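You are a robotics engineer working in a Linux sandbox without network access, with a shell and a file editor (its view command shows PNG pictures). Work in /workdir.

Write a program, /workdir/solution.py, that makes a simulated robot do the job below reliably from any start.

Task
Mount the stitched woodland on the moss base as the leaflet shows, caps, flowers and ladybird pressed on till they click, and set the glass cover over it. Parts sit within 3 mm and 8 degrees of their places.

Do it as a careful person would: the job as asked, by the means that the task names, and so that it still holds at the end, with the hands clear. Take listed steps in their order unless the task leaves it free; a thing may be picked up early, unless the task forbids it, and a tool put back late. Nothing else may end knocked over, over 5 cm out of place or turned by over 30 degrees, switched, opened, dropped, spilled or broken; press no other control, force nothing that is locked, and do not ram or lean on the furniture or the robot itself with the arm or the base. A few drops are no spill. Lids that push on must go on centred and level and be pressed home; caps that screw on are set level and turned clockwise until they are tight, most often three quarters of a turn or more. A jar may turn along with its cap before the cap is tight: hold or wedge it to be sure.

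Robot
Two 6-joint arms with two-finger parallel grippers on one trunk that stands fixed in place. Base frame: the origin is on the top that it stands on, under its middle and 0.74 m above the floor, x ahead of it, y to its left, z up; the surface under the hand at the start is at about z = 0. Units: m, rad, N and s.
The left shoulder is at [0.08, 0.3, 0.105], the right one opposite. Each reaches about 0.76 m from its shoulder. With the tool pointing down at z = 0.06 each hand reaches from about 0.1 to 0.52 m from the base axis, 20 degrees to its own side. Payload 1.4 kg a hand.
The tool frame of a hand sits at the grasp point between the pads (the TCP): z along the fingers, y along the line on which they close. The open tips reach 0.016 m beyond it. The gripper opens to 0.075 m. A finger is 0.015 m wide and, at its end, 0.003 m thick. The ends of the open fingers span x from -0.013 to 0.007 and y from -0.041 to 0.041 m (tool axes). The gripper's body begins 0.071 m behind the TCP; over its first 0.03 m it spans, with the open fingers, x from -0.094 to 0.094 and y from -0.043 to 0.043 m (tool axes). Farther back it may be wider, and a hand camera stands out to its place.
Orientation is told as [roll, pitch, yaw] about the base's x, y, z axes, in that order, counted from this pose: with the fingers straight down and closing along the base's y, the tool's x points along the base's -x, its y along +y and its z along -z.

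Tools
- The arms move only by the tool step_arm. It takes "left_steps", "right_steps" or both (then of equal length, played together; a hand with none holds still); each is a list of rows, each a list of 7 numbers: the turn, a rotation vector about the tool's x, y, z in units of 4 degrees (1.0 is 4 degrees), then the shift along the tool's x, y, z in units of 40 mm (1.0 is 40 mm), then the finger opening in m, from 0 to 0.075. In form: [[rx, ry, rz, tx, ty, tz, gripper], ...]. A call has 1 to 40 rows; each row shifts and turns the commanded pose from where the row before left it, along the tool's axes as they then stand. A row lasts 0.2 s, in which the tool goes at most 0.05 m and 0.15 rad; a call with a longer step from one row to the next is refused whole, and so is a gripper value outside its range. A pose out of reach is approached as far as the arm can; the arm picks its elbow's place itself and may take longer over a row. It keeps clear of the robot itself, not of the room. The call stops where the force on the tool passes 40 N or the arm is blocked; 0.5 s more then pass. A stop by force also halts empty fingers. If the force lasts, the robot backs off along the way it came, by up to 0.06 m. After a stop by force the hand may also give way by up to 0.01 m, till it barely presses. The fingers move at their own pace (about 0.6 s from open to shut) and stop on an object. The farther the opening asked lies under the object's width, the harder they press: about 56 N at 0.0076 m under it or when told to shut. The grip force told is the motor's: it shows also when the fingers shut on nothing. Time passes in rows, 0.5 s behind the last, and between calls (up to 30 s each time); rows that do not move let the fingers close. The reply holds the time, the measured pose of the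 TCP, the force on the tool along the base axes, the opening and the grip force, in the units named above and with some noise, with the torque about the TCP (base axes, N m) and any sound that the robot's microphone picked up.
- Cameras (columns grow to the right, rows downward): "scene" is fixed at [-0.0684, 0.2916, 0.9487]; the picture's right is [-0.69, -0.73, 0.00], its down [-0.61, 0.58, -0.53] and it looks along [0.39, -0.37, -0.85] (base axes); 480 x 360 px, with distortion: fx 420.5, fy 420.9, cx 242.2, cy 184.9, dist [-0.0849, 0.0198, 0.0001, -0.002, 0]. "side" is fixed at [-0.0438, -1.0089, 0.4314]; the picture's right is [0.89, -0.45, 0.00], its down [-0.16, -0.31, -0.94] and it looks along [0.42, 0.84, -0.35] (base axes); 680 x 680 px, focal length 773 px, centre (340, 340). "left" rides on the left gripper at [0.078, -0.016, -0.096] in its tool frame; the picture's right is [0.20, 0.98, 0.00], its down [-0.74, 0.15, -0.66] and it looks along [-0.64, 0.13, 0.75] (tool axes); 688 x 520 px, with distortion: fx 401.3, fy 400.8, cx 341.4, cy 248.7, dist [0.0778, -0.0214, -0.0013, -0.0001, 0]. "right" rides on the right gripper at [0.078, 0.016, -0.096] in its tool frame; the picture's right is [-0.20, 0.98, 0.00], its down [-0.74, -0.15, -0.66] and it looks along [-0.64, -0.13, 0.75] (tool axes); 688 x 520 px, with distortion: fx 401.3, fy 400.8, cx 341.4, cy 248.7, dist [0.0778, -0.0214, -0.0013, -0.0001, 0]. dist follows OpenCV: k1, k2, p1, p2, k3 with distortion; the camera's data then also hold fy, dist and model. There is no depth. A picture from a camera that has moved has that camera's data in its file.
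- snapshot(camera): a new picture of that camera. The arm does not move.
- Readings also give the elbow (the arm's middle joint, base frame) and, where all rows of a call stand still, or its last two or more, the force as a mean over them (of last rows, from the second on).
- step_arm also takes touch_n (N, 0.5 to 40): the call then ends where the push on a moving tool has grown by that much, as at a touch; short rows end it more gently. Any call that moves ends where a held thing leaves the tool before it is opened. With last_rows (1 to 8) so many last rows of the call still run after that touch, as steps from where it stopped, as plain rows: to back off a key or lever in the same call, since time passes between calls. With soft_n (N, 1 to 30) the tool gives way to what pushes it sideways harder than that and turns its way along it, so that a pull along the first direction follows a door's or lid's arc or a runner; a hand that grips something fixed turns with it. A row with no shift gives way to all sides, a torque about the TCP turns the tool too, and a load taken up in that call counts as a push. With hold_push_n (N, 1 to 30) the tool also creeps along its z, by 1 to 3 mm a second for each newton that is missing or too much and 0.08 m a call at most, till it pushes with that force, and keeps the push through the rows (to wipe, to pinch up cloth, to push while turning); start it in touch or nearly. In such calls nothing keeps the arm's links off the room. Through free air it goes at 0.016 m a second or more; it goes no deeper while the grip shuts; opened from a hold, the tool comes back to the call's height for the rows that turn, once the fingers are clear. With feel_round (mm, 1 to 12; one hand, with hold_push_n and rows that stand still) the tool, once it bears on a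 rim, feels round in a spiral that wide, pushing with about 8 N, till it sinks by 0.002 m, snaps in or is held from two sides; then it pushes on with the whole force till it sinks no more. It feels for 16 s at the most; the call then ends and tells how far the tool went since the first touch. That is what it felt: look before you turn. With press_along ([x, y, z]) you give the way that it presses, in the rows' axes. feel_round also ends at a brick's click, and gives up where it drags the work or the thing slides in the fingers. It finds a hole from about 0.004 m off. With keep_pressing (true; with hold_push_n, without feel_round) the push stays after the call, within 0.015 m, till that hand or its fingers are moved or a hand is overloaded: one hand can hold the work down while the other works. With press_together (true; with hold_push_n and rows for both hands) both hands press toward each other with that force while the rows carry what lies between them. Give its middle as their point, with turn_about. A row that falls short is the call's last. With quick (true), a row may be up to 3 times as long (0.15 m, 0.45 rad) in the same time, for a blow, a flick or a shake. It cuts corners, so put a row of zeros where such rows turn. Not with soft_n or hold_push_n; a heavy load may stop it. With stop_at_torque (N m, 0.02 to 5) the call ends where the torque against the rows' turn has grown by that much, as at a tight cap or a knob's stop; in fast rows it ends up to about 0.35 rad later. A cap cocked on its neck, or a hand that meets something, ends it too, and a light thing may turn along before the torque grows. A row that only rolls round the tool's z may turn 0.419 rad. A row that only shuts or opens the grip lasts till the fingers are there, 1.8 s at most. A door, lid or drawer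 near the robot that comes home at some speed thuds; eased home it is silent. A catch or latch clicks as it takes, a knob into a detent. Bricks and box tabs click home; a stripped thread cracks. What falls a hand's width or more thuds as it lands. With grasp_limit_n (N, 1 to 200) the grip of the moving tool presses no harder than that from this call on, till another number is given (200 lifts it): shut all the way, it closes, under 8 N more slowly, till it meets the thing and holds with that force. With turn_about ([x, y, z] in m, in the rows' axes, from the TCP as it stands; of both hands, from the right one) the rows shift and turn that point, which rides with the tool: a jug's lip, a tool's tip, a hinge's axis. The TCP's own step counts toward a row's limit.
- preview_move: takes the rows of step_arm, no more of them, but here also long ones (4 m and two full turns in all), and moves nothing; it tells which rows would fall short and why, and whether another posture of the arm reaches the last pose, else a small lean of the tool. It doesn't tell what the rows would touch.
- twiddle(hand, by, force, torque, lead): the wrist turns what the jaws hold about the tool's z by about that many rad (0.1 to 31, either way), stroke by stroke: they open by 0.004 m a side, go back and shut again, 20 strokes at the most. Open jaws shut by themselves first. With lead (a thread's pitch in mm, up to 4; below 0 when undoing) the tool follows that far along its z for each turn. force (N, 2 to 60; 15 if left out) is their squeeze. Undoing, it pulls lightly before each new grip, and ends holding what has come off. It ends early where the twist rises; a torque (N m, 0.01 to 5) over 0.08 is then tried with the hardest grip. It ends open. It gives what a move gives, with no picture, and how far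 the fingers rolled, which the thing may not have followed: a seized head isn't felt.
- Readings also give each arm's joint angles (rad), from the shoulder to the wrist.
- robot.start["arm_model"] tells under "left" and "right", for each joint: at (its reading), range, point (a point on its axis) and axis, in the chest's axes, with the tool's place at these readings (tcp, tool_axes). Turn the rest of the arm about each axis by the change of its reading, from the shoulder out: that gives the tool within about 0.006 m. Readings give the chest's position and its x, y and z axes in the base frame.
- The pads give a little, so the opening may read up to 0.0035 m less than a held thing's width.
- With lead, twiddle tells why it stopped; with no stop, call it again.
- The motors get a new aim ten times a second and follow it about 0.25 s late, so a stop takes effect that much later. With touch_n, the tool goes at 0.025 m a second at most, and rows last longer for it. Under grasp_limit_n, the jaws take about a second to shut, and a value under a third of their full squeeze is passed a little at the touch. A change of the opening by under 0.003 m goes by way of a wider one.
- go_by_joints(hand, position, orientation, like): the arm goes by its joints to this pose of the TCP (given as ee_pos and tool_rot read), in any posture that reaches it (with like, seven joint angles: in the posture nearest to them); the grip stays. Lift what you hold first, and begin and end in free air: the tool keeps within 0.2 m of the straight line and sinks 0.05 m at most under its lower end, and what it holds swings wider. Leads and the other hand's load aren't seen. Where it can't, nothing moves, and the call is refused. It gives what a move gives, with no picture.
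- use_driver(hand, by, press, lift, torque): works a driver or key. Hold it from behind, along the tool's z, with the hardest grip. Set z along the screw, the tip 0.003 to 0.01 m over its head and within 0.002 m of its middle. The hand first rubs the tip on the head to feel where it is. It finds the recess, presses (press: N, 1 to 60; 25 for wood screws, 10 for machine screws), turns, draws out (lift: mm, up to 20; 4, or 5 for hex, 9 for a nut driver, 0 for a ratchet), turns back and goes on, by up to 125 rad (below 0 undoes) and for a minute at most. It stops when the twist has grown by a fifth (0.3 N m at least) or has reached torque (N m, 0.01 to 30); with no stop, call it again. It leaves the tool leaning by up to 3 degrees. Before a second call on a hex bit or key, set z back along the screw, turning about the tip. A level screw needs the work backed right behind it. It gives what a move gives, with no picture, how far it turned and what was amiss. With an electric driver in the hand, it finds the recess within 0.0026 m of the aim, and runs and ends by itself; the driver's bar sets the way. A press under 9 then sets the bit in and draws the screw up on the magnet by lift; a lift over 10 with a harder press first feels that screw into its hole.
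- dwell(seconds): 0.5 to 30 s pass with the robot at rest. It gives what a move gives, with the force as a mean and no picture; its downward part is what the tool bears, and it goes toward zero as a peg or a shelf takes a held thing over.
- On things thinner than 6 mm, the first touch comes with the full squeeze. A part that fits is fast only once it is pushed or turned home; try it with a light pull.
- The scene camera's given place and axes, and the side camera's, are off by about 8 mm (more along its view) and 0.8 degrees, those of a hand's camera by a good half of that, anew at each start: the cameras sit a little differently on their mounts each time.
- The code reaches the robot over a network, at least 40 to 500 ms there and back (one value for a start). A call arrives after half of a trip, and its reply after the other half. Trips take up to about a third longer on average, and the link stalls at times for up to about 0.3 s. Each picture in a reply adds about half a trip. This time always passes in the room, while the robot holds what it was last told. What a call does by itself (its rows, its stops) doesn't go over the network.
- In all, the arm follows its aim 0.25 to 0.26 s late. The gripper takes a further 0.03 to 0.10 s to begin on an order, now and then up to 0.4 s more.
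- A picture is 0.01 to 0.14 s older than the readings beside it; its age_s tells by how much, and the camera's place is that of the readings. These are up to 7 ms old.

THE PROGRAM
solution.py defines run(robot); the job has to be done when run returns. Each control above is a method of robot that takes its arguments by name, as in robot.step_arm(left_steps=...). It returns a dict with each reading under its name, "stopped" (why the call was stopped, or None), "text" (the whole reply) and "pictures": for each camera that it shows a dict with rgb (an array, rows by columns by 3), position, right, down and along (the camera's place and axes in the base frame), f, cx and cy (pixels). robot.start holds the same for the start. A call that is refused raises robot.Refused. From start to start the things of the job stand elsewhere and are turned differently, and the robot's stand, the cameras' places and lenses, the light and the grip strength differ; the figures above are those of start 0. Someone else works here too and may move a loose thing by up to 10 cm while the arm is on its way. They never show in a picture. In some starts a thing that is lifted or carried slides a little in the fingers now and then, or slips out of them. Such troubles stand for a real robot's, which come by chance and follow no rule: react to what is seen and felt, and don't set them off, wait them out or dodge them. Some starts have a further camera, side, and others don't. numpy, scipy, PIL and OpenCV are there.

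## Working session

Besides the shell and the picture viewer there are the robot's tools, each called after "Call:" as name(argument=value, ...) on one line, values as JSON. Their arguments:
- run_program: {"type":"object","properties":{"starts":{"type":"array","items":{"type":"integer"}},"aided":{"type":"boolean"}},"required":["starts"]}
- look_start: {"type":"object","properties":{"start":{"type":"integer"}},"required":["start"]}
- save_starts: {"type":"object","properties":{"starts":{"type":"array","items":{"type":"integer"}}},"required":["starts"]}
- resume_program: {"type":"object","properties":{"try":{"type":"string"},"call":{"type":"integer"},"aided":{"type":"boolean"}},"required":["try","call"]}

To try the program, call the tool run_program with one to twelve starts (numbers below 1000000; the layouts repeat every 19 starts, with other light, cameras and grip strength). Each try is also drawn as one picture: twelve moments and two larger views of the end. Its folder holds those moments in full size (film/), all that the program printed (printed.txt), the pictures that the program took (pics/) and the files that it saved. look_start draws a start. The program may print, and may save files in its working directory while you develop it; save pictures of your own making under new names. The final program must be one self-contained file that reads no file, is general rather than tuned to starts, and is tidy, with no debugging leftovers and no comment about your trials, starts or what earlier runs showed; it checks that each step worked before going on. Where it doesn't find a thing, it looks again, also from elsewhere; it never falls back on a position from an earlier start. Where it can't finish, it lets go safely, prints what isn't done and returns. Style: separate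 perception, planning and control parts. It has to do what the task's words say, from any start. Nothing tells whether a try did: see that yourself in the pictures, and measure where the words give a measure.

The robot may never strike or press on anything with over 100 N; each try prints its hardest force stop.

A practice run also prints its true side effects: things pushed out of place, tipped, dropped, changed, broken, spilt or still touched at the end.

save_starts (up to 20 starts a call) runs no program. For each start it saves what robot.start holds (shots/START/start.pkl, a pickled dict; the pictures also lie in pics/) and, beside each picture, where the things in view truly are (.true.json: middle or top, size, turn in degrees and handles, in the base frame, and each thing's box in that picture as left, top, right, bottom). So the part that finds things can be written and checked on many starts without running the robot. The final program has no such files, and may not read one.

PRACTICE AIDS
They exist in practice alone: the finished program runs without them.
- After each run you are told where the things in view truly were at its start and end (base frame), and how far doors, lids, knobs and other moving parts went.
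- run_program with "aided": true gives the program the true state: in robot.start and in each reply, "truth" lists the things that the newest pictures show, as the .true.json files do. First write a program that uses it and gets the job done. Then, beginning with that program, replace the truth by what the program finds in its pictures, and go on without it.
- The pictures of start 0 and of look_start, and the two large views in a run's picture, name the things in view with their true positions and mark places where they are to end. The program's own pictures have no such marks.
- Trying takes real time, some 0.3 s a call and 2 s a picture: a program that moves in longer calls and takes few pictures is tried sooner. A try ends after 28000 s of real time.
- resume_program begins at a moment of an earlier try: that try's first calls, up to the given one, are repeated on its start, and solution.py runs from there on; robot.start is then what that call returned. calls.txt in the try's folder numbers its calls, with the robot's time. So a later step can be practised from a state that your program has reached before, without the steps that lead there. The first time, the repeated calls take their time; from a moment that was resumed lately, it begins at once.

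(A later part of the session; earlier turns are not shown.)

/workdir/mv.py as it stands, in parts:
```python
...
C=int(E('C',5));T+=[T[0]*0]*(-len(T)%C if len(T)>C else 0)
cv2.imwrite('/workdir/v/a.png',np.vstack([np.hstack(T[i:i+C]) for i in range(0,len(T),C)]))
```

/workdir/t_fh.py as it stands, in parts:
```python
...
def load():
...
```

```bash
cd /workdir && sed -i 15,18d src/10_geometry.py && sed -n 8,20p src/10_geometry.py && python3 build.py final && python3 -c "import solution; print(solution.run)" && rm -rf src_r30 && cp -r src src_r30 && cp solution.py tmp/final_r30.py
```

```text
norm = np.linalg.norm


def unit(v):
    return v / np.maximum(norm(v, axis=-1, keepdims=True), 1e-12)


def shift(v):
    """Pure translation(s)."""
    v = np.asarray(v, float)
    pose = np.tile(np.eye(4), v.shape[:-1] + (1, 1))
    pose[..., :3, 3] = v
    return pose
<function run at 0x7f83a918b7e0>
```

Call:
run_program(starts=[89,90,91,92,93,94,95,96,97,98,99,100])

```text
start 89: the program ran to its end; ended at 1313 s after 686 calls; force stops 0; side effects: none; picture: runs/030_start89/film.png
truly, at the start (base frame, m): moss base middle [0.316, 0.27, 0.017], turned -90.0 degrees; stitched snail middle [0.214, 0.731, 0.018], turned 132.0 degrees; stitched acorn middle [0.061, 0.502, 0.021], turned -11.0 degrees; stitched acorn middle [0.473, 0.385, 0.021], turned 5.0 degrees; tall fern middle [0.161, 0.453, 0.005], turned -164.0 degrees; short fern middle [0.505, 0.639, 0.005], turned 59.0 degrees; short toadstool stalk middle [0.479, 0.44, 0.023], turned -126.0 degrees; medium toadstool stalk middle [0.449, 0.34, 0.033], turned 149.0 degrees; tall toadstool stalk middle [0.421, 0.59, 0.05], turned -90.0 degrees; short flower stem middle [0.022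, 0.52, 0.027], turned -42.0 degrees; tall flower stem middle [0.421, 0.52, 0.046], turned -90.0 degrees; glass cover middle [0.202, -0.089, 0.091], turned 147.0 degrees; toadstool cap middle [0.502, -0.037, 0.009], turned -74.0 degrees; toadstool cap middle [0.407, 0.081, 0.01], turned -84.0 degrees; toadstool cap middle [0.116, 0.109, 0.014], turned -105.0 degrees; flower head middle [0.239, 0.64, 0.027], turned -52.0 degrees
truly, at the end (base frame, m): moss base middle [0.316, 0.27, 0.017], turned -90.0 degrees; stitched snail middle [0.256, 0.278, 0.041], turned -90.0 degrees; stitched acorn middle [0.295, 0.291, 0.043], turned 14.0 degrees; stitched acorn middle [0.262, 0.226, 0.043], turned -133.0 degrees; tall fern middle [0.368, 0.312, 0.073], turned 89.0 degrees; short fern middle [0.36, 0.222, 0.064], turned 91.0 degrees; short toadstool stalk middle [0.296, 0.25, 0.045], turned 149.0 degrees; medium toadstool stalk middle [0.324, 0.318, 0.055], turned 177.0 degrees; tall toadstool stalk middle [0.348, 0.267, 0.066], turned -143.0 degrees; short flower stem middle [0.274, 0.324, 0.049], turned 160.0 degrees; tall flower stem middle [0.313, 0.208, 0.062], turned -10.0 degrees; glass cover middle [0.314, 0.27, 0.109], turned -135.0 degrees; toadstool cap middle [0.296, 0.25, 0.069], turned -160.0 degrees; toadstool cap middle [0.324, 0.318, 0.09], turned 169.0 degrees; toadstool cap middle [0.348, 0.267, 0.116], turned 97.0 degrees; flower head middle [0.274, 0.324, 0.077], turned -92.0 degrees
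Setback: the left hand came down on something by the yellow cap.
The woodland is mounted and covered.

start 90: the program ran to its end; ended at 1389 s after 677 calls; force stops 0; side effects: none; picture: runs/030_start90/film.png
truly, at the start (base frame, m): moss base middle [0.355, -0.038, 0.017], turned -80.0 degrees; stitched snail middle [0.387, 0.431, 0.018], turned 37.0 degrees; stitched acorn middle [0.194, 0.021, 0.021], turned -124.0 degrees; stitched acorn middle [0.14, 0.054, 0.021], turned 24.0 degrees; tall fern middle [0.083, 0.156, 0.005], turned -61.0 degrees; short fern middle [0.601, 0.345, 0.005], turned 111.0 degrees; short toadstool stalk middle [0.173, 0.304, 0.023], turned 118.0 degrees; medium toadstool stalk middle [0.504, 0.284, 0.033], turned -84.0 degrees; tall toadstool stalk middle [0.421, 0.29, 0.05], turned -90.0 degrees; short flower stem middle [0.486, 0.14, 0.027], turned 139.0 degrees; tall flower stem middle [0.421, 0.22, 0.046], turned -90.0 degrees; glass cover middle [0.422, -0.39, 0.091], turned 28.0 degrees; toadstool cap middle [0.175, -0.095, 0.009], turned 28.0 degrees; toadstool cap middle [0.218, -0.337, 0.01], turned 22.0 degrees; toadstool cap middle [0.239, -0.22, 0.014], turned 82.0 degrees; flower head middle [0.209, 0.393, 0.011], turned -178.0 degrees
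truly, at the end (base frame, m): moss base middle [0.355, -0.038, 0.017], turned -81.0 degrees; stitched snail middle [0.295, -0.04, 0.041], turned -81.0 degrees; stitched acorn middle [0.331, -0.02, 0.043], turned 25.0 degrees; stitched acorn middle [0.309, -0.09, 0.043], turned -10.0 degrees; tall fern middle [0.399, 0.012, 0.073], turned 101.0 degrees; short fern middle [0.406, -0.078, 0.064], turned -82.0 degrees; short toadstool stalk middle [0.338, -0.061, 0.045], turned -90.0 degrees; medium toadstool stalk middle [0.355, 0.011, 0.055], turned -127.0 degrees; tall toadstool stalk middle [0.387, -0.036, 0.066], turned -140.0 degrees; short flower stem middle [0.305, 0.009, 0.049], turned 134.0 degrees; tall flower stem middle [0.362, -0.1, 0.062], turned -123.0 degrees; glass cover middle [0.356, -0.039, 0.109], turned 108.0 degrees; toadstool cap middle [0.338, -0.061, 0.069], turned -158.0 degrees; toadstool cap middle [0.355, 0.011, 0.09], turned 104.0 degrees; toadstool cap middle [0.387, -0.036, 0.116], turned -116.0 degrees; flower head middle [0.305, 0.009, 0.077], turned 55.0 degrees
The woodland is mounted and covered.

start 91: the program ran to its end; ended at 2016 s after 845 calls; force stops 0; side effects: none; picture: runs/030_start91/film.png
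truly, at the start (base frame, m): moss base middle [0.304, 0.152, 0.017], turned -89.0 degrees; stitched snail middle [0.113, 0.544, 0.018], turned -108.0 degrees; stitched acorn middle [0.136, 0.129, 0.021], turned -20.0 degrees; stitched acorn middle [0.176, 0.456, 0.021], turned 132.0 degrees; tall fern middle [0.507, 0.532, 0.005], turned -166.0 degrees; short fern middle [0.587, 0.588, 0.005], turned 15.0 degrees; medium toadstool stalk middle [0.54, 0.452, 0.033], turned -45.0 degrees; tall toadstool stalk middle [0.421, 0.49, 0.05], turned -90.0 degrees; short flower stem middle [0.158, 0.31, 0.027], turned -90.0 degrees; tall flower stem middle [0.421, 0.42, 0.046], turned -90.0 degrees; glass cover middle [0.405, -0.208, 0.091], turned -5.0 degrees; toadstool cap middle [0.051, 0.077, 0.009], turned 114.0 degrees; toadstool cap middle [0.105, -0.11, 0.01], turned -79.0 degrees; toadstool cap middle [0.235, -0.031, 0.014], turned -124.0 degrees; flower head middle [0.413, 0.583, 0.027], turned 156.0 degrees; flower head middle [0.202, 0.566, 0.009], turned 130.0 degrees
truly, at the end (base frame, m): moss base middle [0.304, 0.152, 0.017], turned -89.0 degrees; stitched snail middle [0.244, 0.159, 0.041], turned -90.0 degrees; stitched acorn middle [0.283, 0.173, 0.043], turned 68.0 degrees; stitched acorn middle [0.251, 0.107, 0.043], turned -77.0 degrees; tall fern middle [0.355, 0.195, 0.073], turned 92.0 degrees; short fern middle [0.349, 0.105, 0.064], turned 91.0 degrees; short toadstool stalk middle [0.284, 0.132, 0.045], turned 65.0 degrees; medium toadstool stalk middle [0.311, 0.2, 0.055], turned -55.0 degrees; tall toadstool stalk middle [0.336, 0.149, 0.066], turned -153.0 degrees; short flower stem middle [0.261, 0.205, 0.049], turned -55.0 degrees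; tall flower stem middle [0.302, 0.09, 0.062], turned -147.0 degrees; glass cover middle [0.304, 0.153, 0.109], turned -46.0 degrees; toadstool cap middle [0.284, 0.132, 0.069], turned -90.0 degrees; toadstool cap middle [0.311, 0.2, 0.09], turned 129.0 degrees; toadstool cap middle [0.336, 0.149, 0.116], turned 127.0 degrees; flower head middle [0.261, 0.205, 0.077], turned 105.0 degrees
Setback: stopped in row 7 (right hand): the arm was blocked; the commanded pose is now the measured one.
Setback: stopped in row 14 (right hand): the arm was blocked; the commanded pose is now the measured one.
Setback: stopped in row 4 (right hand): the arm was blocked; the commanded pose is now the measured one.
Setback: stopped in row 7 (right hand): the arm was blocked; the commanded pose is now the measured one.
Setback: stopped in row 13 (right hand): the arm was blocked; the commanded pose is now the measured one.
Setback: stopped in row 6 (right hand): the arm was blocked; the commanded pose is now the measured one.
The woodland is mounted and covered.

start 92: the program ran to its end; ended at 1919 s after 842 calls; force stops 0; side effects: none; picture: runs/030_start92/film.png
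truly, at the start (base frame, m): moss base middle [0.313, -0.169, 0.017], turned -84.0 degrees; stitched snail middle [0.19, 0.182, 0.007], turned -58.0 degrees; stitched acorn middle [0.544, 0.178, 0.021], turned -115.0 degrees; stitched acorn middle [0.357, -0.013, 0.01], turned -178.0 degrees; tall fern middle [0.346, 0.319, 0.005], turned -113.0 degrees; short fern middle [0.092, -0.091, 0.005], turned -172.0 degrees; short toadstool stalk middle [0.455, 0.273, 0.028], turned 38.0 degrees; medium toadstool stalk middle [0.536, 0.24, 0.033], turned 105.0 degrees; tall toadstool stalk middle [0.421, 0.19, 0.05], turned -90.0 degrees; short flower stem middle [0.332, 0.361, 0.027], turned 31.0 degrees; tall flower stem middle [0.421, 0.12, 0.046], turned -90.0 degrees; glass cover middle [0.136, -0.489, 0.091], turned -110.0 degrees; toadstool cap middle [0.386, -0.347, 0.009], turned -85.0 degrees; toadstool cap middle [0.386, -0.45, 0.01], turned 139.0 degrees; toadstool cap middle [0.15, -0.318, 0.014], turned -1.0 degrees; flower head middle [0.152, 0.009, 0.009], turned 45.0 degrees
truly, at the end (base frame, m): moss base middle [0.313, -0.168, 0.017], turned -84.0 degrees; stitched snail middle [0.252, -0.166, 0.041], turned -84.0 degrees; stitched acorn middle [0.29, -0.15, 0.043], turned 120.0 degrees; stitched acorn middle [0.264, -0.218, 0.043], turned 102.0 degrees; tall fern middle [0.36, -0.121, 0.073], turned 97.0 degrees; short fern middle [0.362, -0.212, 0.064], turned 96.0 degrees; short toadstool stalk middle [0.295, -0.191, 0.045], turned -27.0 degrees; medium toadstool stalk middle [0.316, -0.12, 0.055], turned 62.0 degrees; tall toadstool stalk middle [0.345, -0.168, 0.066], turned -125.0 degrees; short flower stem middle [0.266, -0.119, 0.049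], turned -40.0 degrees; tall flower stem middle [0.316, -0.23, 0.062], turned -120.0 degrees; glass cover middle [0.311, -0.17, 0.109], turned 25.0 degrees; toadstool cap middle [0.295, -0.191, 0.069], turned 142.0 degrees; toadstool cap middle [0.316, -0.12, 0.09], turned 49.0 degrees; toadstool cap middle [0.345, -0.168, 0.116], turned -38.0 degrees; flower head middle [0.266, -0.119, 0.077], turned -4.0 degrees
Setback: the right hand came against something by the tall fern.
Setback: the right hand did not get hold of the tall fern.
Setback: the left hand did not get hold of the short fern.
Setback: the left hand did not get hold of the short fern.
The woodland is mounted and covered.

start 93: the program ran to its end; ended at 1278 s after 667 calls; force stops 0; side effects: none; picture: runs/030_start93/film.png
truly, at the start (base frame, m): moss base middle [0.306, -0.052, 0.017], turned 89.0 degrees; stitched snail middle [0.626, 0.288, 0.018], turned 160.0 degrees; stitched acorn middle [0.428, 0.426, 0.021], turned 1.0 degrees; stitched acorn middle [0.126, 0.053, 0.021], turned -9.0 degrees; tall fern middle [0.498, 0.253, 0.005], turned -15.0 degrees; short fern middle [0.144, 0.182, 0.005], turned -54.0 degrees; short toadstool stalk middle [0.171, 0.319, 0.023], turned -178.0 degrees; medium toadstool stalk middle [0.468, 0.062, 0.033], turned -9.0 degrees; tall toadstool stalk middle [0.421, 0.29, 0.05], turned -90.0 degrees; short flower stem middle [0.44, -0.025, 0.027], turned 21.0 degrees; tall flower stem middle [0.421, 0.22, 0.046], turned -90.0 degrees; glass cover middle [0.26, -0.42, 0.091], turned 89.0 degrees; toadstool cap middle [0.458, -0.221, 0.009], turned -93.0 degrees; toadstool cap middle [0.425, -0.319, 0.01], turned -63.0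 degrees; toadstool cap middle [0.263, -0.259, 0.014], turned 23.0 degrees; flower head middle [0.488, 0.385, 0.009], turned 143.0 degrees
truly, at the end (base frame, m): moss base middle [0.306, -0.052, 0.017], turned 89.0 degrees; stitched snail middle [0.366, -0.061, 0.041], turned 89.0 degrees; stitched acorn middle [0.361, -0.009, 0.043], turned 95.0 degrees; stitched acorn middle [0.327, -0.073, 0.043], turned 150.0 degrees; tall fern middle [0.253, -0.093, 0.073], turned 90.0 degrees; short fern middle [0.263, -0.003, 0.064], turned 89.0 degrees; short toadstool stalk middle [0.326, -0.032, 0.045], turned -35.0 degrees; medium toadstool stalk middle [0.297, -0.1, 0.055], turned -43.0 degrees; tall toadstool stalk middle [0.274, -0.048, 0.066], turned -154.0 degrees; short flower stem middle [0.347, -0.107, 0.049], turned 24.0 degrees; tall flower stem middle [0.31, 0.01, 0.062], turned -132.0 degrees; glass cover middle [0.306, -0.053, 0.109], turned 176.0 degrees; toadstool cap middle [0.326, -0.032, 0.069], turned 89.0 degrees; toadstool cap middle [0.297, -0.1, 0.09], turned -35.0 degrees; toadstool cap middle [0.274, -0.048, 0.116], turned 54.0 degrees; flower head middle [0.347, -0.107, 0.077], turned 89.0 degrees
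The woodland is mounted and covered.

start 94: the program ran to its end; ended at 1329 s after 660 calls; force stops 0; side effects: none; picture: runs/030_start94/film.png
truly, at the start (base frame, m): moss base middle [0.316, 0.266, 0.017], turned -82.0 degrees; stitched snail middle [0.313, 0.736, 0.018], turned 155.0 degrees; stitched acorn middle [0.154, 0.353, 0.021], turned 37.0 degrees; stitched acorn middle [0.563, 0.523, 0.021], turned -57.0 degrees; tall fern middle [0.082, 0.566, 0.005], turned -36.0 degrees; short fern middle [0.51, 0.608, 0.005], turned 137.0 degrees; short toadstool stalk middle [0.479, 0.241, 0.023], turned 34.0 degrees; medium toadstool stalk middle [0.08, 0.463, 0.033], turned -166.0 degrees; tall toadstool stalk middle [0.421, 0.59, 0.05], turned -90.0 degrees; short flower stem middle [0.162, 0.477, 0.027], turned -109.0 degrees; tall flower stem middle [0.421, 0.52, 0.046], turned -90.0 degrees; glass cover middle [0.357, -0.124, 0.091], turned 166.0 degrees; toadstool cap middle [0.065, 0.157, 0.009], turned -147.0 degrees; toadstool cap middle [0.086, 0.066, 0.01], turned -130.0 degrees; toadstool cap middle [0.228, 0.083, 0.014], turned -158.0 degrees; flower head middle [0.088, 0.626, 0.009], turned -117.0 degrees
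truly, at the end (base frame, m): moss base middle [0.316, 0.266, 0.017], turned -82.0 degrees; stitched snail middle [0.256, 0.266, 0.041], turned -82.0 degrees; stitched acorn middle [0.292, 0.284, 0.043], turned -143.0 degrees; stitched acorn middle [0.269, 0.215, 0.043], turned -79.0 degrees; tall fern middle [0.362, 0.315, 0.073], turned 98.0 degrees; short fern middle [0.366, 0.225, 0.064], turned 98.0 degrees; short toadstool stalk middle [0.299, 0.243, 0.045], turned 90.0 degrees; medium toadstool stalk middle [0.317, 0.315, 0.055], turned 117.0 degrees; tall toadstool stalk middle [0.348, 0.268, 0.066], turned -145.0 degrees; short flower stem middle [0.267, 0.314, 0.049], turned -46.0 degrees; tall flower stem middle [0.322, 0.204, 0.062], turned 1.0 degrees; glass cover middle [0.314, 0.266, 0.109], turned -117.0 degrees; toadstool cap middle [0.299, 0.243, 0.069], turned 8.0 degrees; toadstool cap middle [0.317, 0.315, 0.09], turned 8.0 degrees; toadstool cap middle [0.348, 0.268, 0.116], turned -134.0 degrees; flower head middle [0.267, 0.314, 0.077], turned -44.0 degrees
Setback: stopped in row 8 (left hand): the held thing left the tool; the commanded pose is now the measured one.
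Setback: the short fern has dropped out of the left hand.
The woodland is mounted and covered.

start 95: the program ran to its end; ended at 1535 s after 708 calls; force stops 0; side effects: none; picture: runs/030_start95/film.png
truly, at the start (base frame, m): moss base middle [0.316, -0.13, 0.017], turned -90.0 degrees; stitched snail middle [0.514, 0.139, 0.018], turned -112.0 degrees; stitched acorn middle [0.113, -0.031, 0.021], turned 73.0 degrees; stitched acorn middle [0.478, -0.073, 0.021], turned 152.0 degrees; tall fern middle [0.578, 0.173, 0.005], turned -175.0 degrees; short fern middle [0.492, 0.222, 0.005], turned 6.0 degrees; short toadstool stalk middle [0.565, 0.217, 0.023], turned 133.0 degrees; medium toadstool stalk middle [0.525, 0.321, 0.033], turned 141.0 degrees; tall toadstool stalk middle [0.421, 0.19, 0.05], turned -90.0 degrees; short flower stem middle [0.088, 0.065, 0.027], turned -18.0 degrees; tall flower stem middle [0.421, 0.12, 0.046], turned -90.0 degrees; glass cover middle [0.243, -0.502, 0.091], turned 56.0 degrees; toadstool cap middle [0.459, -0.292, 0.009], turned 30.0 degrees; toadstool cap middle [0.321, -0.287, 0.01], turned -137.0 degrees; toadstool cap middle [0.223, -0.298, 0.014], turned -45.0 degrees; flower head middle [0.464, -0.025, 0.009], turned 169.0 degrees
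truly, at the end (base frame, m): moss base middle [0.316, -0.13, 0.017], turned -90.0 degrees; stitched snail middle [0.256, -0.122, 0.041], turned -90.0 degrees; stitched acorn middle [0.262, -0.174, 0.043], turned 5.0 degrees; stitched acorn middle [0.295, -0.109, 0.043], turned 164.0 degrees; tall fern middle [0.368, -0.088, 0.073], turned 89.0 degrees; short fern middle [0.36, -0.178, 0.064], turned -91.0 degrees; short toadstool stalk middle [0.296, -0.15, 0.045], turned 90.0 degrees; medium toadstool stalk middle [0.324, -0.082, 0.055], turned 77.0 degrees; tall toadstool stalk middle [0.348, -0.133, 0.066], turned -130.0 degrees; short flower stem middle [0.274, -0.076, 0.049], turned 137.0 degrees; tall flower stem middle [0.313, -0.192, 0.062], turned -115.0 degrees; glass cover middle [0.315, -0.131, 0.109], turned 159.0 degrees; toadstool cap middle [0.296, -0.15, 0.069], turned 61.0 degrees; toadstool cap middle [0.324, -0.082, 0.09], turned 113.0 degrees; toadstool cap middle [0.348, -0.133, 0.116], turned 106.0 degrees; flower head middle [0.274, -0.076, 0.077], turned 175.0 degrees
Setback: the left hand did not get hold of the tall fern.
The woodland is mounted and covered.

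start 96: the program ran to its end; ended at 1457 s after 722 calls; force stops 0; side effects: none; picture: runs/030_start96/film.png
truly, at the start (base frame, m): moss base middle [0.313, 0.246, 0.017], turned 90.0 degrees; stitched snail middle [0.17, 0.505, 0.018], turned -15.0 degrees; stitched acorn middle [0.19, 0.614, 0.01], turned -55.0 degrees; stitched acorn middle [0.128, 0.561, 0.021], turned 148.0 degrees; tall fern middle [0.48, 0.442, 0.05], turned -123.0 degrees; short fern middle [0.475, 0.25, 0.005], turned -162.0 degrees; short toadstool stalk middle [0.484, 0.497, 0.008], turned 89.0 degrees; medium toadstool stalk middle [0.105, 0.687, 0.033], turned 99.0 degrees; tall toadstool stalk middle [0.421, 0.59, 0.05], turned -90.0 degrees; short flower stem middle [0.442, 0.378, 0.027], turned -77.0 degrees; tall flower stem middle [0.421, 0.52, 0.046], turned -90.0 degrees; glass cover middle [0.187, -0.105, 0.091], turned -106.0 degrees; toadstool cap middle [0.232, 0.081, 0.009], turned 109.0 degrees; toadstool cap middle [0.509, -0.016, 0.01], turned -108.0 degrees; toadstool cap middle [0.146, 0.159, 0.014], turned -25.0 degrees; flower head middle [0.297, 0.52, 0.027], turned 150.0 degrees
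truly, at the end (base frame, m): moss base middle [0.313, 0.246, 0.017], turned 90.0 degrees; stitched snail middle [0.374, 0.238, 0.041], turned 90.0 degrees; stitched acorn middle [0.367, 0.29, 0.043], turned 62.0 degrees; stitched acorn middle [0.335, 0.225, 0.043], turned 61.0 degrees; tall fern middle [0.262, 0.204, 0.073], turned 90.0 degrees; short fern middle [0.269, 0.294, 0.064], turned 90.0 degrees; short toadstool stalk middle [0.333, 0.266, 0.045], turned 13.0 degrees; medium toadstool stalk middle [0.306, 0.198, 0.055], turned 3.0 degrees; tall toadstool stalk middle [0.282, 0.249, 0.066], turned -123.0 degrees; short flower stem middle [0.356, 0.192, 0.049], turned -142.0 degrees; tall flower stem middle [0.316, 0.308, 0.062], turned 120.0 degrees; glass cover middle [0.312, 0.247, 0.109], turned -18.0 degrees; toadstool cap middle [0.333, 0.266, 0.069], turned -177.0 degrees; toadstool cap middle [0.306, 0.198, 0.09], turned 108.0 degrees; toadstool cap middle [0.282, 0.249, 0.116], turned -127.0 degrees; flower head middle [0.356, 0.192, 0.077], turned 75.0 degrees
Setback: the right hand did not get hold of the short fern.
Setback: the right hand did not get hold of the short fern.
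Setback: the right hand did not get hold of the short fern.
The woodland is mounted and covered.

start 97: the program ran to its end; ended at 1318 s after 708 calls; force stops 1, the hardest at 40 N; side effects: none; picture: runs/030_start97/film.png
truly, at the start (base frame, m): moss base middle [0.316, -0.03, 0.017], turned -90.0 degrees; stitched snail middle [0.133, 0.406, 0.018], turned -48.0 degrees; stitched acorn middle [0.472, 0.096, 0.021], turned -49.0 degrees; stitched acorn middle [0.526, 0.278, 0.021], turned 65.0 degrees; tall fern middle [0.581, 0.201, 0.005], turned -52.0 degrees; short fern middle [0.456, -0.073, 0.005], turned 51.0 degrees; short toadstool stalk middle [0.585, 0.292, 0.023], turned -87.0 degrees; medium toadstool stalk middle [0.132, 0.06, 0.033], turned 98.0 degrees; tall toadstool stalk middle [0.421, 0.29, 0.05], turned -90.0 degrees; short flower stem middle [0.324, 0.101, 0.027], turned -58.0 degrees; tall flower stem middle [0.421, 0.22, 0.046], turned -90.0 degrees; glass cover middle [0.248, -0.399, 0.091], turned 81.0 degrees; toadstool cap middle [0.448, -0.256, 0.009], turned 90.0 degrees; toadstool cap middle [0.305, -0.241, 0.01], turned 118.0 degrees; toadstool cap middle [0.159, -0.19, 0.014], turned 24.0 degrees; flower head middle [0.178, 0.308, 0.009], turned 29.0 degrees
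truly, at the end (base frame, m): moss base middle [0.316, -0.03, 0.017], turned -90.0 degrees; stitched snail middle [0.256, -0.021, 0.041], turned -90.0 degrees; stitched acorn middle [0.262, -0.073, 0.043], turned 124.0 degrees; stitched acorn middle [0.295, -0.009, 0.043], turned -128.0 degrees; tall fern middle [0.368, 0.012, 0.073], turned -89.0 degrees; short fern middle [0.36, -0.078, 0.064], turned -91.0 degrees; short toadstool stalk middle [0.296, -0.05, 0.045], turned -131.0 degrees; medium toadstool stalk middle [0.324, 0.018, 0.055], turned 129.0 degrees; tall toadstool stalk middle [0.348, -0.033, 0.066], turned -137.0 degrees; short flower stem middle [0.274, 0.024, 0.049], turned -67.0 degrees; tall flower stem middle [0.312, -0.092, 0.062], turned -133.0 degrees; glass cover middle [0.315, -0.031, 0.109], turned 173.0 degrees; toadstool cap middle [0.296, -0.05, 0.069], turned -15.0 degrees; toadstool cap middle [0.324, 0.018, 0.09], turned 148.0 degrees; toadstool cap middle [0.348, -0.033, 0.116], turned -171.0 degrees; flower head middle [0.274, 0.024, 0.077], turned 39.0 degrees
Setback: the snail has turned against its seat.
The woodland is mounted and covered.

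start 98: the program ran to its end; ended at 1378 s after 679 calls; force stops 1, the hardest at 40 N; side effects: none; picture: runs/030_start98/film.png
truly, at the start (base frame, m): moss base middle [0.317, -0.008, 0.017], turned -87.0 degrees; stitched snail middle [0.164, 0.332, 0.018], turned -134.0 degrees; stitched acorn middle [0.135, 0.069, 0.021], turned 11.0 degrees; stitched acorn middle [0.31, 0.445, 0.027], turned -114.0 degrees; tall fern middle [0.551, 0.333, 0.005], turned -149.0 degrees; short fern middle [0.463, 0.099, 0.005], turned -2.0 degrees; short toadstool stalk middle [0.129, 0.172, 0.023], turned -99.0 degrees; medium toadstool stalk middle [0.187, 0.225, 0.033], turned -35.0 degrees; tall toadstool stalk middle [0.421, 0.34, 0.05], turned -90.0 degrees; short flower stem middle [0.51, 0.472, 0.027], turned -175.0 degrees; tall flower stem middle [0.421, 0.27, 0.046], turned -90.0 degrees; glass cover middle [0.264, -0.378, 0.091], turned -95.0 degrees; toadstool cap middle [0.439, -0.371, 0.009], turned -177.0 degrees; toadstool cap middle [0.339, -0.212, 0.01], turned 88.0 degrees; toadstool cap middle [0.111, -0.126, 0.014], turned -136.0 degrees; flower head middle [0.392, 0.197, 0.027], turned -139.0 degrees
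truly, at the end (base frame, m): moss base middle [0.317, -0.008, 0.017], turned -87.0 degrees; stitched snail middle [0.257, -0.003, 0.041], turned -87.0 degrees; stitched acorn middle [0.295, 0.012, 0.043], turned 165.0 degrees; stitched acorn middle [0.265, -0.054, 0.043], turned 159.0 degrees; tall fern middle [0.367, 0.037, 0.073], turned -88.0 degrees; short fern middle [0.363, -0.053, 0.064], turned 95.0 degrees; short toadstool stalk middle [0.298, -0.029, 0.045], turned -23.0 degrees; medium toadstool stalk middle [0.323, 0.041, 0.055], turned 31.0 degrees; tall toadstool stalk middle [0.349, -0.009, 0.066], turned -142.0 degrees; short flower stem middle [0.272, 0.044, 0.049], turned 91.0 degrees; tall flower stem middle [0.317, -0.07, 0.062], turned -140.0 degrees; glass cover middle [0.316, -0.009, 0.109], turned -7.0 degrees; toadstool cap middle [0.298, -0.029, 0.069], turned 83.0 degrees; toadstool cap middle [0.323, 0.041, 0.09], turned -61.0 degrees; toadstool cap middle [0.349, -0.009, 0.116], turned -100.0 degrees; flower head middle [0.272, 0.044, 0.077], turned -20.0 degrees
The woodland is mounted and covered.

start 99: the program ran to its end; ended at 1446 s after 661 calls; force stops 0; side effects: none; picture: runs/030_start99/film.png
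truly, at the start (base frame, m): moss base middle [0.3, -0.02, 0.017], turned -82.0 degrees; stitched snail middle [0.155, 0.395, 0.018], turned 149.0 degrees; stitched acorn middle [0.168, 0.171, 0.021], turned -113.0 degrees; stitched acorn middle [0.251, 0.29, 0.027], turned -90.0 degrees; tall fern middle [0.129, 0.088, 0.005], turned 174.0 degrees; short fern middle [0.504, 0.312, 0.005], turned 86.0 degrees; short toadstool stalk middle [0.257, 0.441, 0.023], turned -68.0 degrees; medium toadstool stalk middle [0.508, 0.394, 0.033], turned -56.0 degrees; tall toadstool stalk middle [0.421, 0.29, 0.05], turned -90.0 degrees; short flower stem middle [0.162, 0.224, 0.027], turned -6.0 degrees; tall flower stem middle [0.421, 0.22, 0.046], turned -90.0 degrees; glass cover middle [0.336, -0.442, 0.091], turned 87.0 degrees; toadstool cap middle [0.468, -0.178, 0.009], turned -78.0 degrees; toadstool cap middle [0.298, -0.202, 0.01], turned -162.0 degrees; toadstool cap middle [0.09, -0.112, 0.014], turned 112.0 degrees; flower head middle [0.106, 0.043, 0.01], turned -8.0 degrees
truly, at the end (base frame, m): moss base middle [0.301, -0.02, 0.017], turned -82.0 degrees; stitched snail middle [0.24, -0.02, 0.041], turned -82.0 degrees; stitched acorn middle [0.277, -0.002, 0.043], turned 102.0 degrees; stitched acorn middle [0.253, -0.071, 0.043], turned 82.0 degrees; tall fern middle [0.346, 0.029, 0.073], turned -84.0 degrees; short fern middle [0.351, -0.061, 0.064], turned 99.0 degrees; short toadstool stalk middle [0.284, -0.042, 0.045], turned 159.0 degrees; medium toadstool stalk middle [0.302, 0.029, 0.055], turned -133.0 degrees; tall toadstool stalk middle [0.333, -0.018, 0.066], turned -134.0 degrees; short flower stem middle [0.252, 0.028, 0.049],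 turned -177.0 degrees; tall flower stem middle [0.306, -0.082, 0.062], turned -134.0 degrees; glass cover middle [0.3, -0.021, 0.109], turned -175.0 degrees; toadstool cap middle [0.284, -0.042, 0.069], turned 170.0 degrees; toadstool cap middle [0.302, 0.029, 0.09], turned 83.0 degrees; toadstool cap middle [0.333, -0.018, 0.116], turned 156.0 degrees; flower head middle [0.252, 0.028, 0.077], turned 108.0 degrees
Setback: the blue flower is not where it was.
The woodland is mounted and covered.

start 100: the simulator could not run this start; take another
```

```bash
cd /workdir; ls runs/030_start91 runs/030_start91/film; ls runs/030_start91/pics | tail -8; ls runs/030_start91/pics | wc -l; head -5 runs/030_start91/calls.txt | cut -c1-300; grep -n -i "block" runs/030_start91/calls.txt | cut -c1-300; for s in 89 90 91 92 93 94 95 96 97 98 99; do echo -n "$s: "; grep -ciE "snap[^s]|click" runs/030_start$s/calls.txt; done
```

```text
runs/030_start91:
calls.txt
film
film.png
pics
printed.txt
solution.py

runs/030_start91/film:
00_0s.png
01_61s.png
02_102s.png
03_174s.png
04_328s.png
05_504s.png
06_690s.png
07_948s.png
08_1166s.png
09_1446s.png
10_1694s.png
11_2016s.png
891_left.json
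891_left.png
893_left.json
893_left.png
905_left.json
905_left.png
907_right.json
907_right.png
470
1 2.7 s step_arm
2 3.0 s snapshot
3 4.2 s go_by_joints
4 7.5 s step_arm
5 7.7 s snapshot
89: 0
90: 0
91: 0
92: 0
93: 0
94: 0
95: 0
96: 0
97: 0
98: 0
99: 0
```

View /workdir/runs/030_start91/film.png

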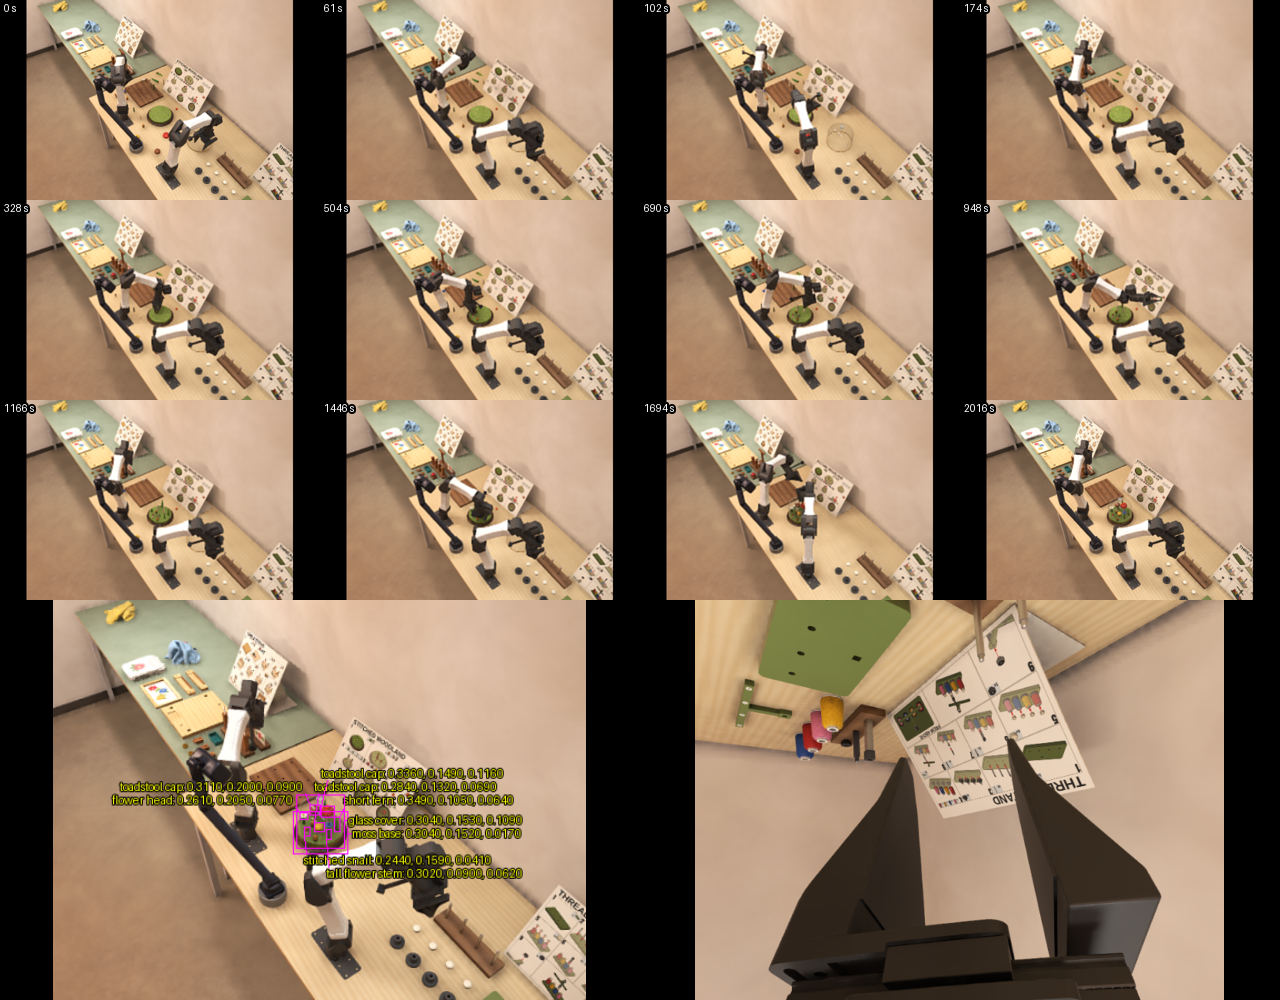

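```bash
cd /workdir && cat runs/030_start91/pics/905_left.json; echo; cat > tmp/ls.py <<'EOF'
import json,glob,sys,numpy as np
d=sys.argv[1];a,b=map(int,sys.argv[2:4])
for f in sorted(glob.glob(d+'/pics/*.json')):
    n=int(f.split('/')[-1].split('_')[0])
    if a<=n<=b and (len(sys.argv)<5 or sys.argv[4] in f):
        j=json.load(open(f));p=np.array(j['position']);al=np.array(j['along']);print(f.split('/')[-1][:-5],np.round(p,2),end=' | ')
EOF
python3 tmp/ls.py runs/030_start91 120 1000 right; cat src/20_arm_model.py | sed -n '/^# .*stand\|STAND\|POST/,$p' | head -120
```

```text
{"position": [0.0687, 0.1731, 0.3154], "right": [-0.4249, 0.6877, -0.5887], "down": [0.2882, 0.7193, 0.6322], "along": [0.8581, 0.099, -0.5038], "f": 401.3, "cx": 341.4, "cy": 248.7, "fy": 400.8, "dist": [0.0778, -0.0214, -0.0013, -0.0001, 0], "model": "radial", "age_s": 0.047}
372_right [ 0.22 -0.03  0.37] | 386_right [ 0.24 -0.03  0.36] | 394_right [ 0.13 -0.07  0.29] | 402_right [ 0.12 -0.08  0.28] | 454_right [ 0.3  -0.26  0.34] | 462_right [ 0.33 -0.23  0.33] | 466_right [0.32 0.01 0.19] | 468_right [0.31 0.01 0.18] | 476_right [0.32 0.01 0.17] | 479_right [0.31 0.01 0.17] | 481_right [0.32 0.01 0.17] | 488_right [0.32 0.01 0.16] | 493_right [0.32 0.   0.18] | 564_right [-0.    0.1   0.17] | 568_right [-0.01  0.09  0.14] | 572_right [-0.01  0.09  0.15] | 576_right [0.3  0.11 0.22] | 578_right [0.3  0.11 0.21] | 590_right [0.29 0.12 0.23] | 753_right [ 0.27 -0.31  0.25] | 809_right [ 0.25 -0.32  0.27] | 818_right [ 0.21 -0.28  0.26] | 862_right [ 0.25 -0.11  0.27] | 873_right [ 0.21 -0.22  0.27] | 907_right [ 0.38 -0.05  0.32] | 
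```

```bash
cd /workdir && python3 tmp/ls.py runs/030_start91 540 1000 left; echo; grep -n -B2 -A22 "^def stand_distance" src/20_arm_model.py; awk 'NR>1{d=$2-p; if(d>9) printf "%s:%s(+%.0f) ", $1,$2,d} {p=$2}' runs/030_start91/calls.txt
```

```text
543_left [0.33 0.11 0.19] | 545_left [0.33 0.11 0.2 ] | 547_left [0.33 0.12 0.19] | 554_left [0.33 0.11 0.18] | 559_left [0.32 0.1  0.24] | 595_left [0.46 0.56 0.17] | 600_left [0.46 0.56 0.15] | 605_left [0.47 0.56 0.17] | 607_left [0.28 0.15 0.22] | 609_left [0.28 0.15 0.21] | 618_left [0.28 0.15 0.22] | 622_left [ 0.05 -0.14  0.16] | 625_left [ 0.05 -0.14  0.13] | 630_left [ 0.05 -0.14  0.15] | 633_left [0.34 0.25 0.23] | 635_left [0.34 0.25 0.22] | 645_left [0.35 0.25 0.22] | 647_left [0.35 0.25 0.22] | 653_left [0.35 0.24 0.22] | 655_left [0.35 0.24 0.22] | 657_left [0.35 0.25 0.22] | 666_left [0.35 0.24 0.24] | 670_left [0.23 0.58 0.16] | 674_left [0.23 0.58 0.14] | 677_left [0.24 0.58 0.16] | 681_left [0.33 0.12 0.25] | 683_left [0.33 0.12 0.25] | 692_left [0.32 0.11 0.26] | 697_left [ 0.28 -0.    0.17] | 701_left [ 0.28 -0.    0.13] | 705_left [ 0.28 -0.01  0.15] | 708_left [0.35 0.09 0.25] | 710_left [0.35 0.08 0.24] | 722_left [0.36 0.09 0.26] | 726_left [0.47 0.19 0.15] | 731_left [0.47 0.19 0.13] | 735_left [0.47 0.2  0.15] | 737_left [0.38 0.19 0.27] | 739_left [0.38 0.19 0.26] | 745_left [0.38 0.19 0.27] | 747_left [0.22 0.29 0.32] | 749_left [0.14 0.08 0.27] | 751_left [0.27 0.34 0.29] | 764_left [0.21 0.39 0.3 ] | 765_left [0.21 0.39 0.3 ] | 774_left [0.36 0.42 0.26] | 775_left [0.36 0.42 0.26] | 777_left [0.36 0.42 0.26] | 786_left [0.46 0.34 0.32] | 787_left [0.46 0.34 0.32] | 789_left [0.46 0.34 0.32] | 791_left [0.46 0.34 0.32] | 793_left [0.46 0.34 0.32] | 795_left [0.46 0.34 0.32] | 797_left [0.46 0.34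 0.32] | 812_left [0.15 0.24 0.3 ] | 814_left [0.44 0.29 0.28] | 816_left [0.35 0.38 0.25] | 828_left [0.45 0.37 0.31] | 829_left [0.45 0.37 0.31] | 838_left [0.24 0.38 0.32] | 839_left [0.24 0.38 0.32] | 841_left [0.24 0.38 0.32] | 850_left [0.29 0.39 0.3 ] | 851_left [0.29 0.39 0.3 ] | 866_left [0.14 0.16 0.3 ] | 868_left [0.26 0.38 0.26] | 871_left [0.34 0.35 0.3 ] | 882_left [0.32 0.39 0.31] | 883_left [0.32 0.39 0.31] | 885_left [0.32 0.39 0.31] | 887_left [0.32 0.39 0.31] | 889_left [0.32 0.39 0.31] | 891_left [0.32 0.39 0.31] | 893_left [0.32 0.39 0.31] | 905_left [0.07 0.17 0.32] | 
174-
175-
176:def stand_distance(points):
177-    """How far points are from the zone round its own stand that the robot keeps out of."""
178-    x, y, z = np.moveaxis(points, -1, 0)
179-    feet = prism_distance(np.hypot(x - 0.06, abs(y) - 0.3) - 0.05, z - 0.10)
180-    mast = (np.hypot(x + 0.32 * np.maximum(z - 0.06, 0), y)
181-            - np.interp(z, [0.079, 0.08, 0.3, 0.65], [0.045, 0.035, 0.035, 0.15]))
182-    plates = prism_distance(prism_distance(abs(x - 0.06) - 0.042, abs(abs(y) - 0.3) - 0.106),
183-                            z - 0.026)
184-    return np.minimum(feet, np.minimum(plates, mast) - 0.01)
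185-
186-
187-def self_gap(side, q):
188-    """The gap between a hand and its own upper arm."""
189-    upper, _, _, tool = link_frames(side, q)
190-    balls = hand_balls(side, FULL_OPENING / 2)
191-    x, y, z = np.moveaxis(apply(inverse(upper) @ tool, balls[:, :3]), -1, 0)
192-    distance = np.sqrt(x ** 2 + y ** 2 + (z - np.clip(z, 0, UPPER_ARM)) ** 2)
193-    return (distance - 0.05 - balls[:, 3]).min(-1)
194-
195-
79:209.8(+36) 81:231.7(+22) 84:246.2(+12) 86:256.9(+10) 131:359.7(+9) 167:430.1(+9) 174:448.6(+9) 324:739.7(+10) 378:871.9(+19) 575:1315.7(+9) 621:1410.3(+10) 648:1472.2(+9) 806:1904.2(+10) 
```

```bash
cd /workdir && cat > pm.py <<'EOF'
"""pm.py dir width cols names... : montage of a run's own pictures"""
import sys,cv2,glob,numpy as np
d,w,c=sys.argv[1],int(sys.argv[2]),int(sys.argv[3]);T=[]
for n in sys.argv[4:]:
    f=glob.glob('%s/pics/%03d_*.png'%(d,int(n)))[0];im=cv2.resize(cv2.imread(f),(w,w*520//688),interpolation=cv2.INTER_AREA);cv2.putText(im,f.split('/')[-1][:-4],(3,14),0,.5,(0,255,255));T.append(im)
T+=[T[0]*0]*(-len(T)%c);cv2.imwrite('/workdir/v/a.png',np.vstack([np.hstack(T[i:i+c]) for i in range(0,len(T),c)]))
EOF
python3 pm.py runs/030_start91 360 4 764 765 775 777 789 793 797 829 841 851 883 893; sed -n 690,845p runs/030_start91/calls.txt | awk '{printf "%s %s %s| ", $1,$2,substr($4,1,4)}'
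```

```text
690 1558.5 snap| 691 1565.2 step| 692 1565.5 snap| 693 1570.3 step| 694 1570.7 snap| 695 1572.2 step| 696 1577.2 step| 697 1580.2 step| 698 1581.5 step| 699 1586.7 step| 700 1593.1 step| 701 1599.1 step| 702 1600.7 step| 703 1607.7 step| 704 1608.0 snap| 705 1608.7 snap| 706 1612.0 step| 707 1613.6 step| 708 1616.3 step| 709 1617.3 go_b| 710 1623.8 step| 711 1624.8 go_b| 712 1629.2 step| 713 1636.6 step| 714 1636.9 snap| 715 1637.7 snap| 716 1640.3 step| 717 1640.6 snap| 718 1645.3 step| 719 1646.9 step| 720 1651.2 step| 721 1652.3 go_b| 722 1659.3 step| 723 1660.3 go_b| 724 1665.7 step| 725 1672.4 step| 726 1672.7 snap| 727 1673.4 snap| 728 1675.9 step| 729 1676.3 snap| 730 1680.2 step| 731 1680.5 snap| 732 1684.4 step| 733 1684.8 snap| 734 1686.8 step| 735 1687.2 snap| 736 1689.2 step| 737 1689.5 snap| 738 1692.1 step| 739 1693.7 step| 740 1699.5 step| 741 1700.7 go_b| 742 1709.5 step| 743 1716.2 step| 744 1717.6 step| 745 1718.9 step| 746 1721.6 step| 747 1727.7 step| 748 1728.1 snap| 749 1729.5 go_b| 750 1733.9 step| 751 1734.3 snap| 752 1739.6 step| 753 1740.0 snap| 754 1742.8 step| 755 1743.2 snap| 756 1746.2 step| 757 1746.6 snap| 758 1753.4 step| 759 1757.0 step| 760 1758.7 step| 761 1759.9 step| 762 1765.2 step| 763 1771.9 step| 764 1778.4 step| 765 1785.2 step| 766 1785.5 snap| 767 1786.2 snap| 768 1789.4 step| 769 1791.0 step| 770 1793.7 step| 771 1794.8 go_b| 772 1801.3 step| 773 1802.3 go_b| 774 1805.8 step| 775 1812.3 step| 776 1812.7 snap| 777 1813.5 snap| 778 1815.9 step| 779 1816.2 snap| 780 1820.6 step| 781 1822.2 step| 782 1826.5 step| 783 1827.9 go_b| 784 1834.0 step| 785 1835.1 go_b| 786 1839.4 step| 787 1846.2 step| 788 1846.5 snap| 789 1847.3 snap| 790 1850.3 step| 791 1852.0 step| 792 1854.8 step| 793 1856.0 go_b| 794 1863.6 step| 795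 1870.0 step| 796 1871.4 step| 797 1872.6 step| 798 1875.0 step| 799 1879.1 step| 800 1879.6 snap| 801 1881.1 go_b| 802 1886.1 step| 803 1886.5 snap| 804 1894.3 step| 805 1894.7 snap| 806 1904.2 step| 807 1906.0 step| 808 1906.3 snap| 809 1909.9 step| 810 1910.2 snap| 811 1916.7 step| 812 1920.0 step| 813 1921.7 step| 814 1923.4 step| 815 1928.6 step| 816 1934.7 step| 817 1939.7 step| 818 1946.4 step| 819 1946.8 snap| 820 1947.6 snap| 821 1950.4 step| 822 1950.8 snap| 823 1954.7 step| 824 1955.0 snap| 825 1959.0 step| 826 1959.3 snap| 827 1961.5 step| 828 1961.8 snap| 829 1964.1 step| 830 1964.4 snap| 831 1966.6 step| 832 1968.2 step| 833 1970.2 step| 834 1972.8 step| 835 1974.2 step| 836 1975.5 step| 837 1978.0 step| 838 1984.1 step| 839 1991.7 step| 840 1995.7 step| 841 1996.0 snap| 842 2004.0 step| 843 2004.3 snap| 844 2008.6 step| 845 2016.1 step| 
```

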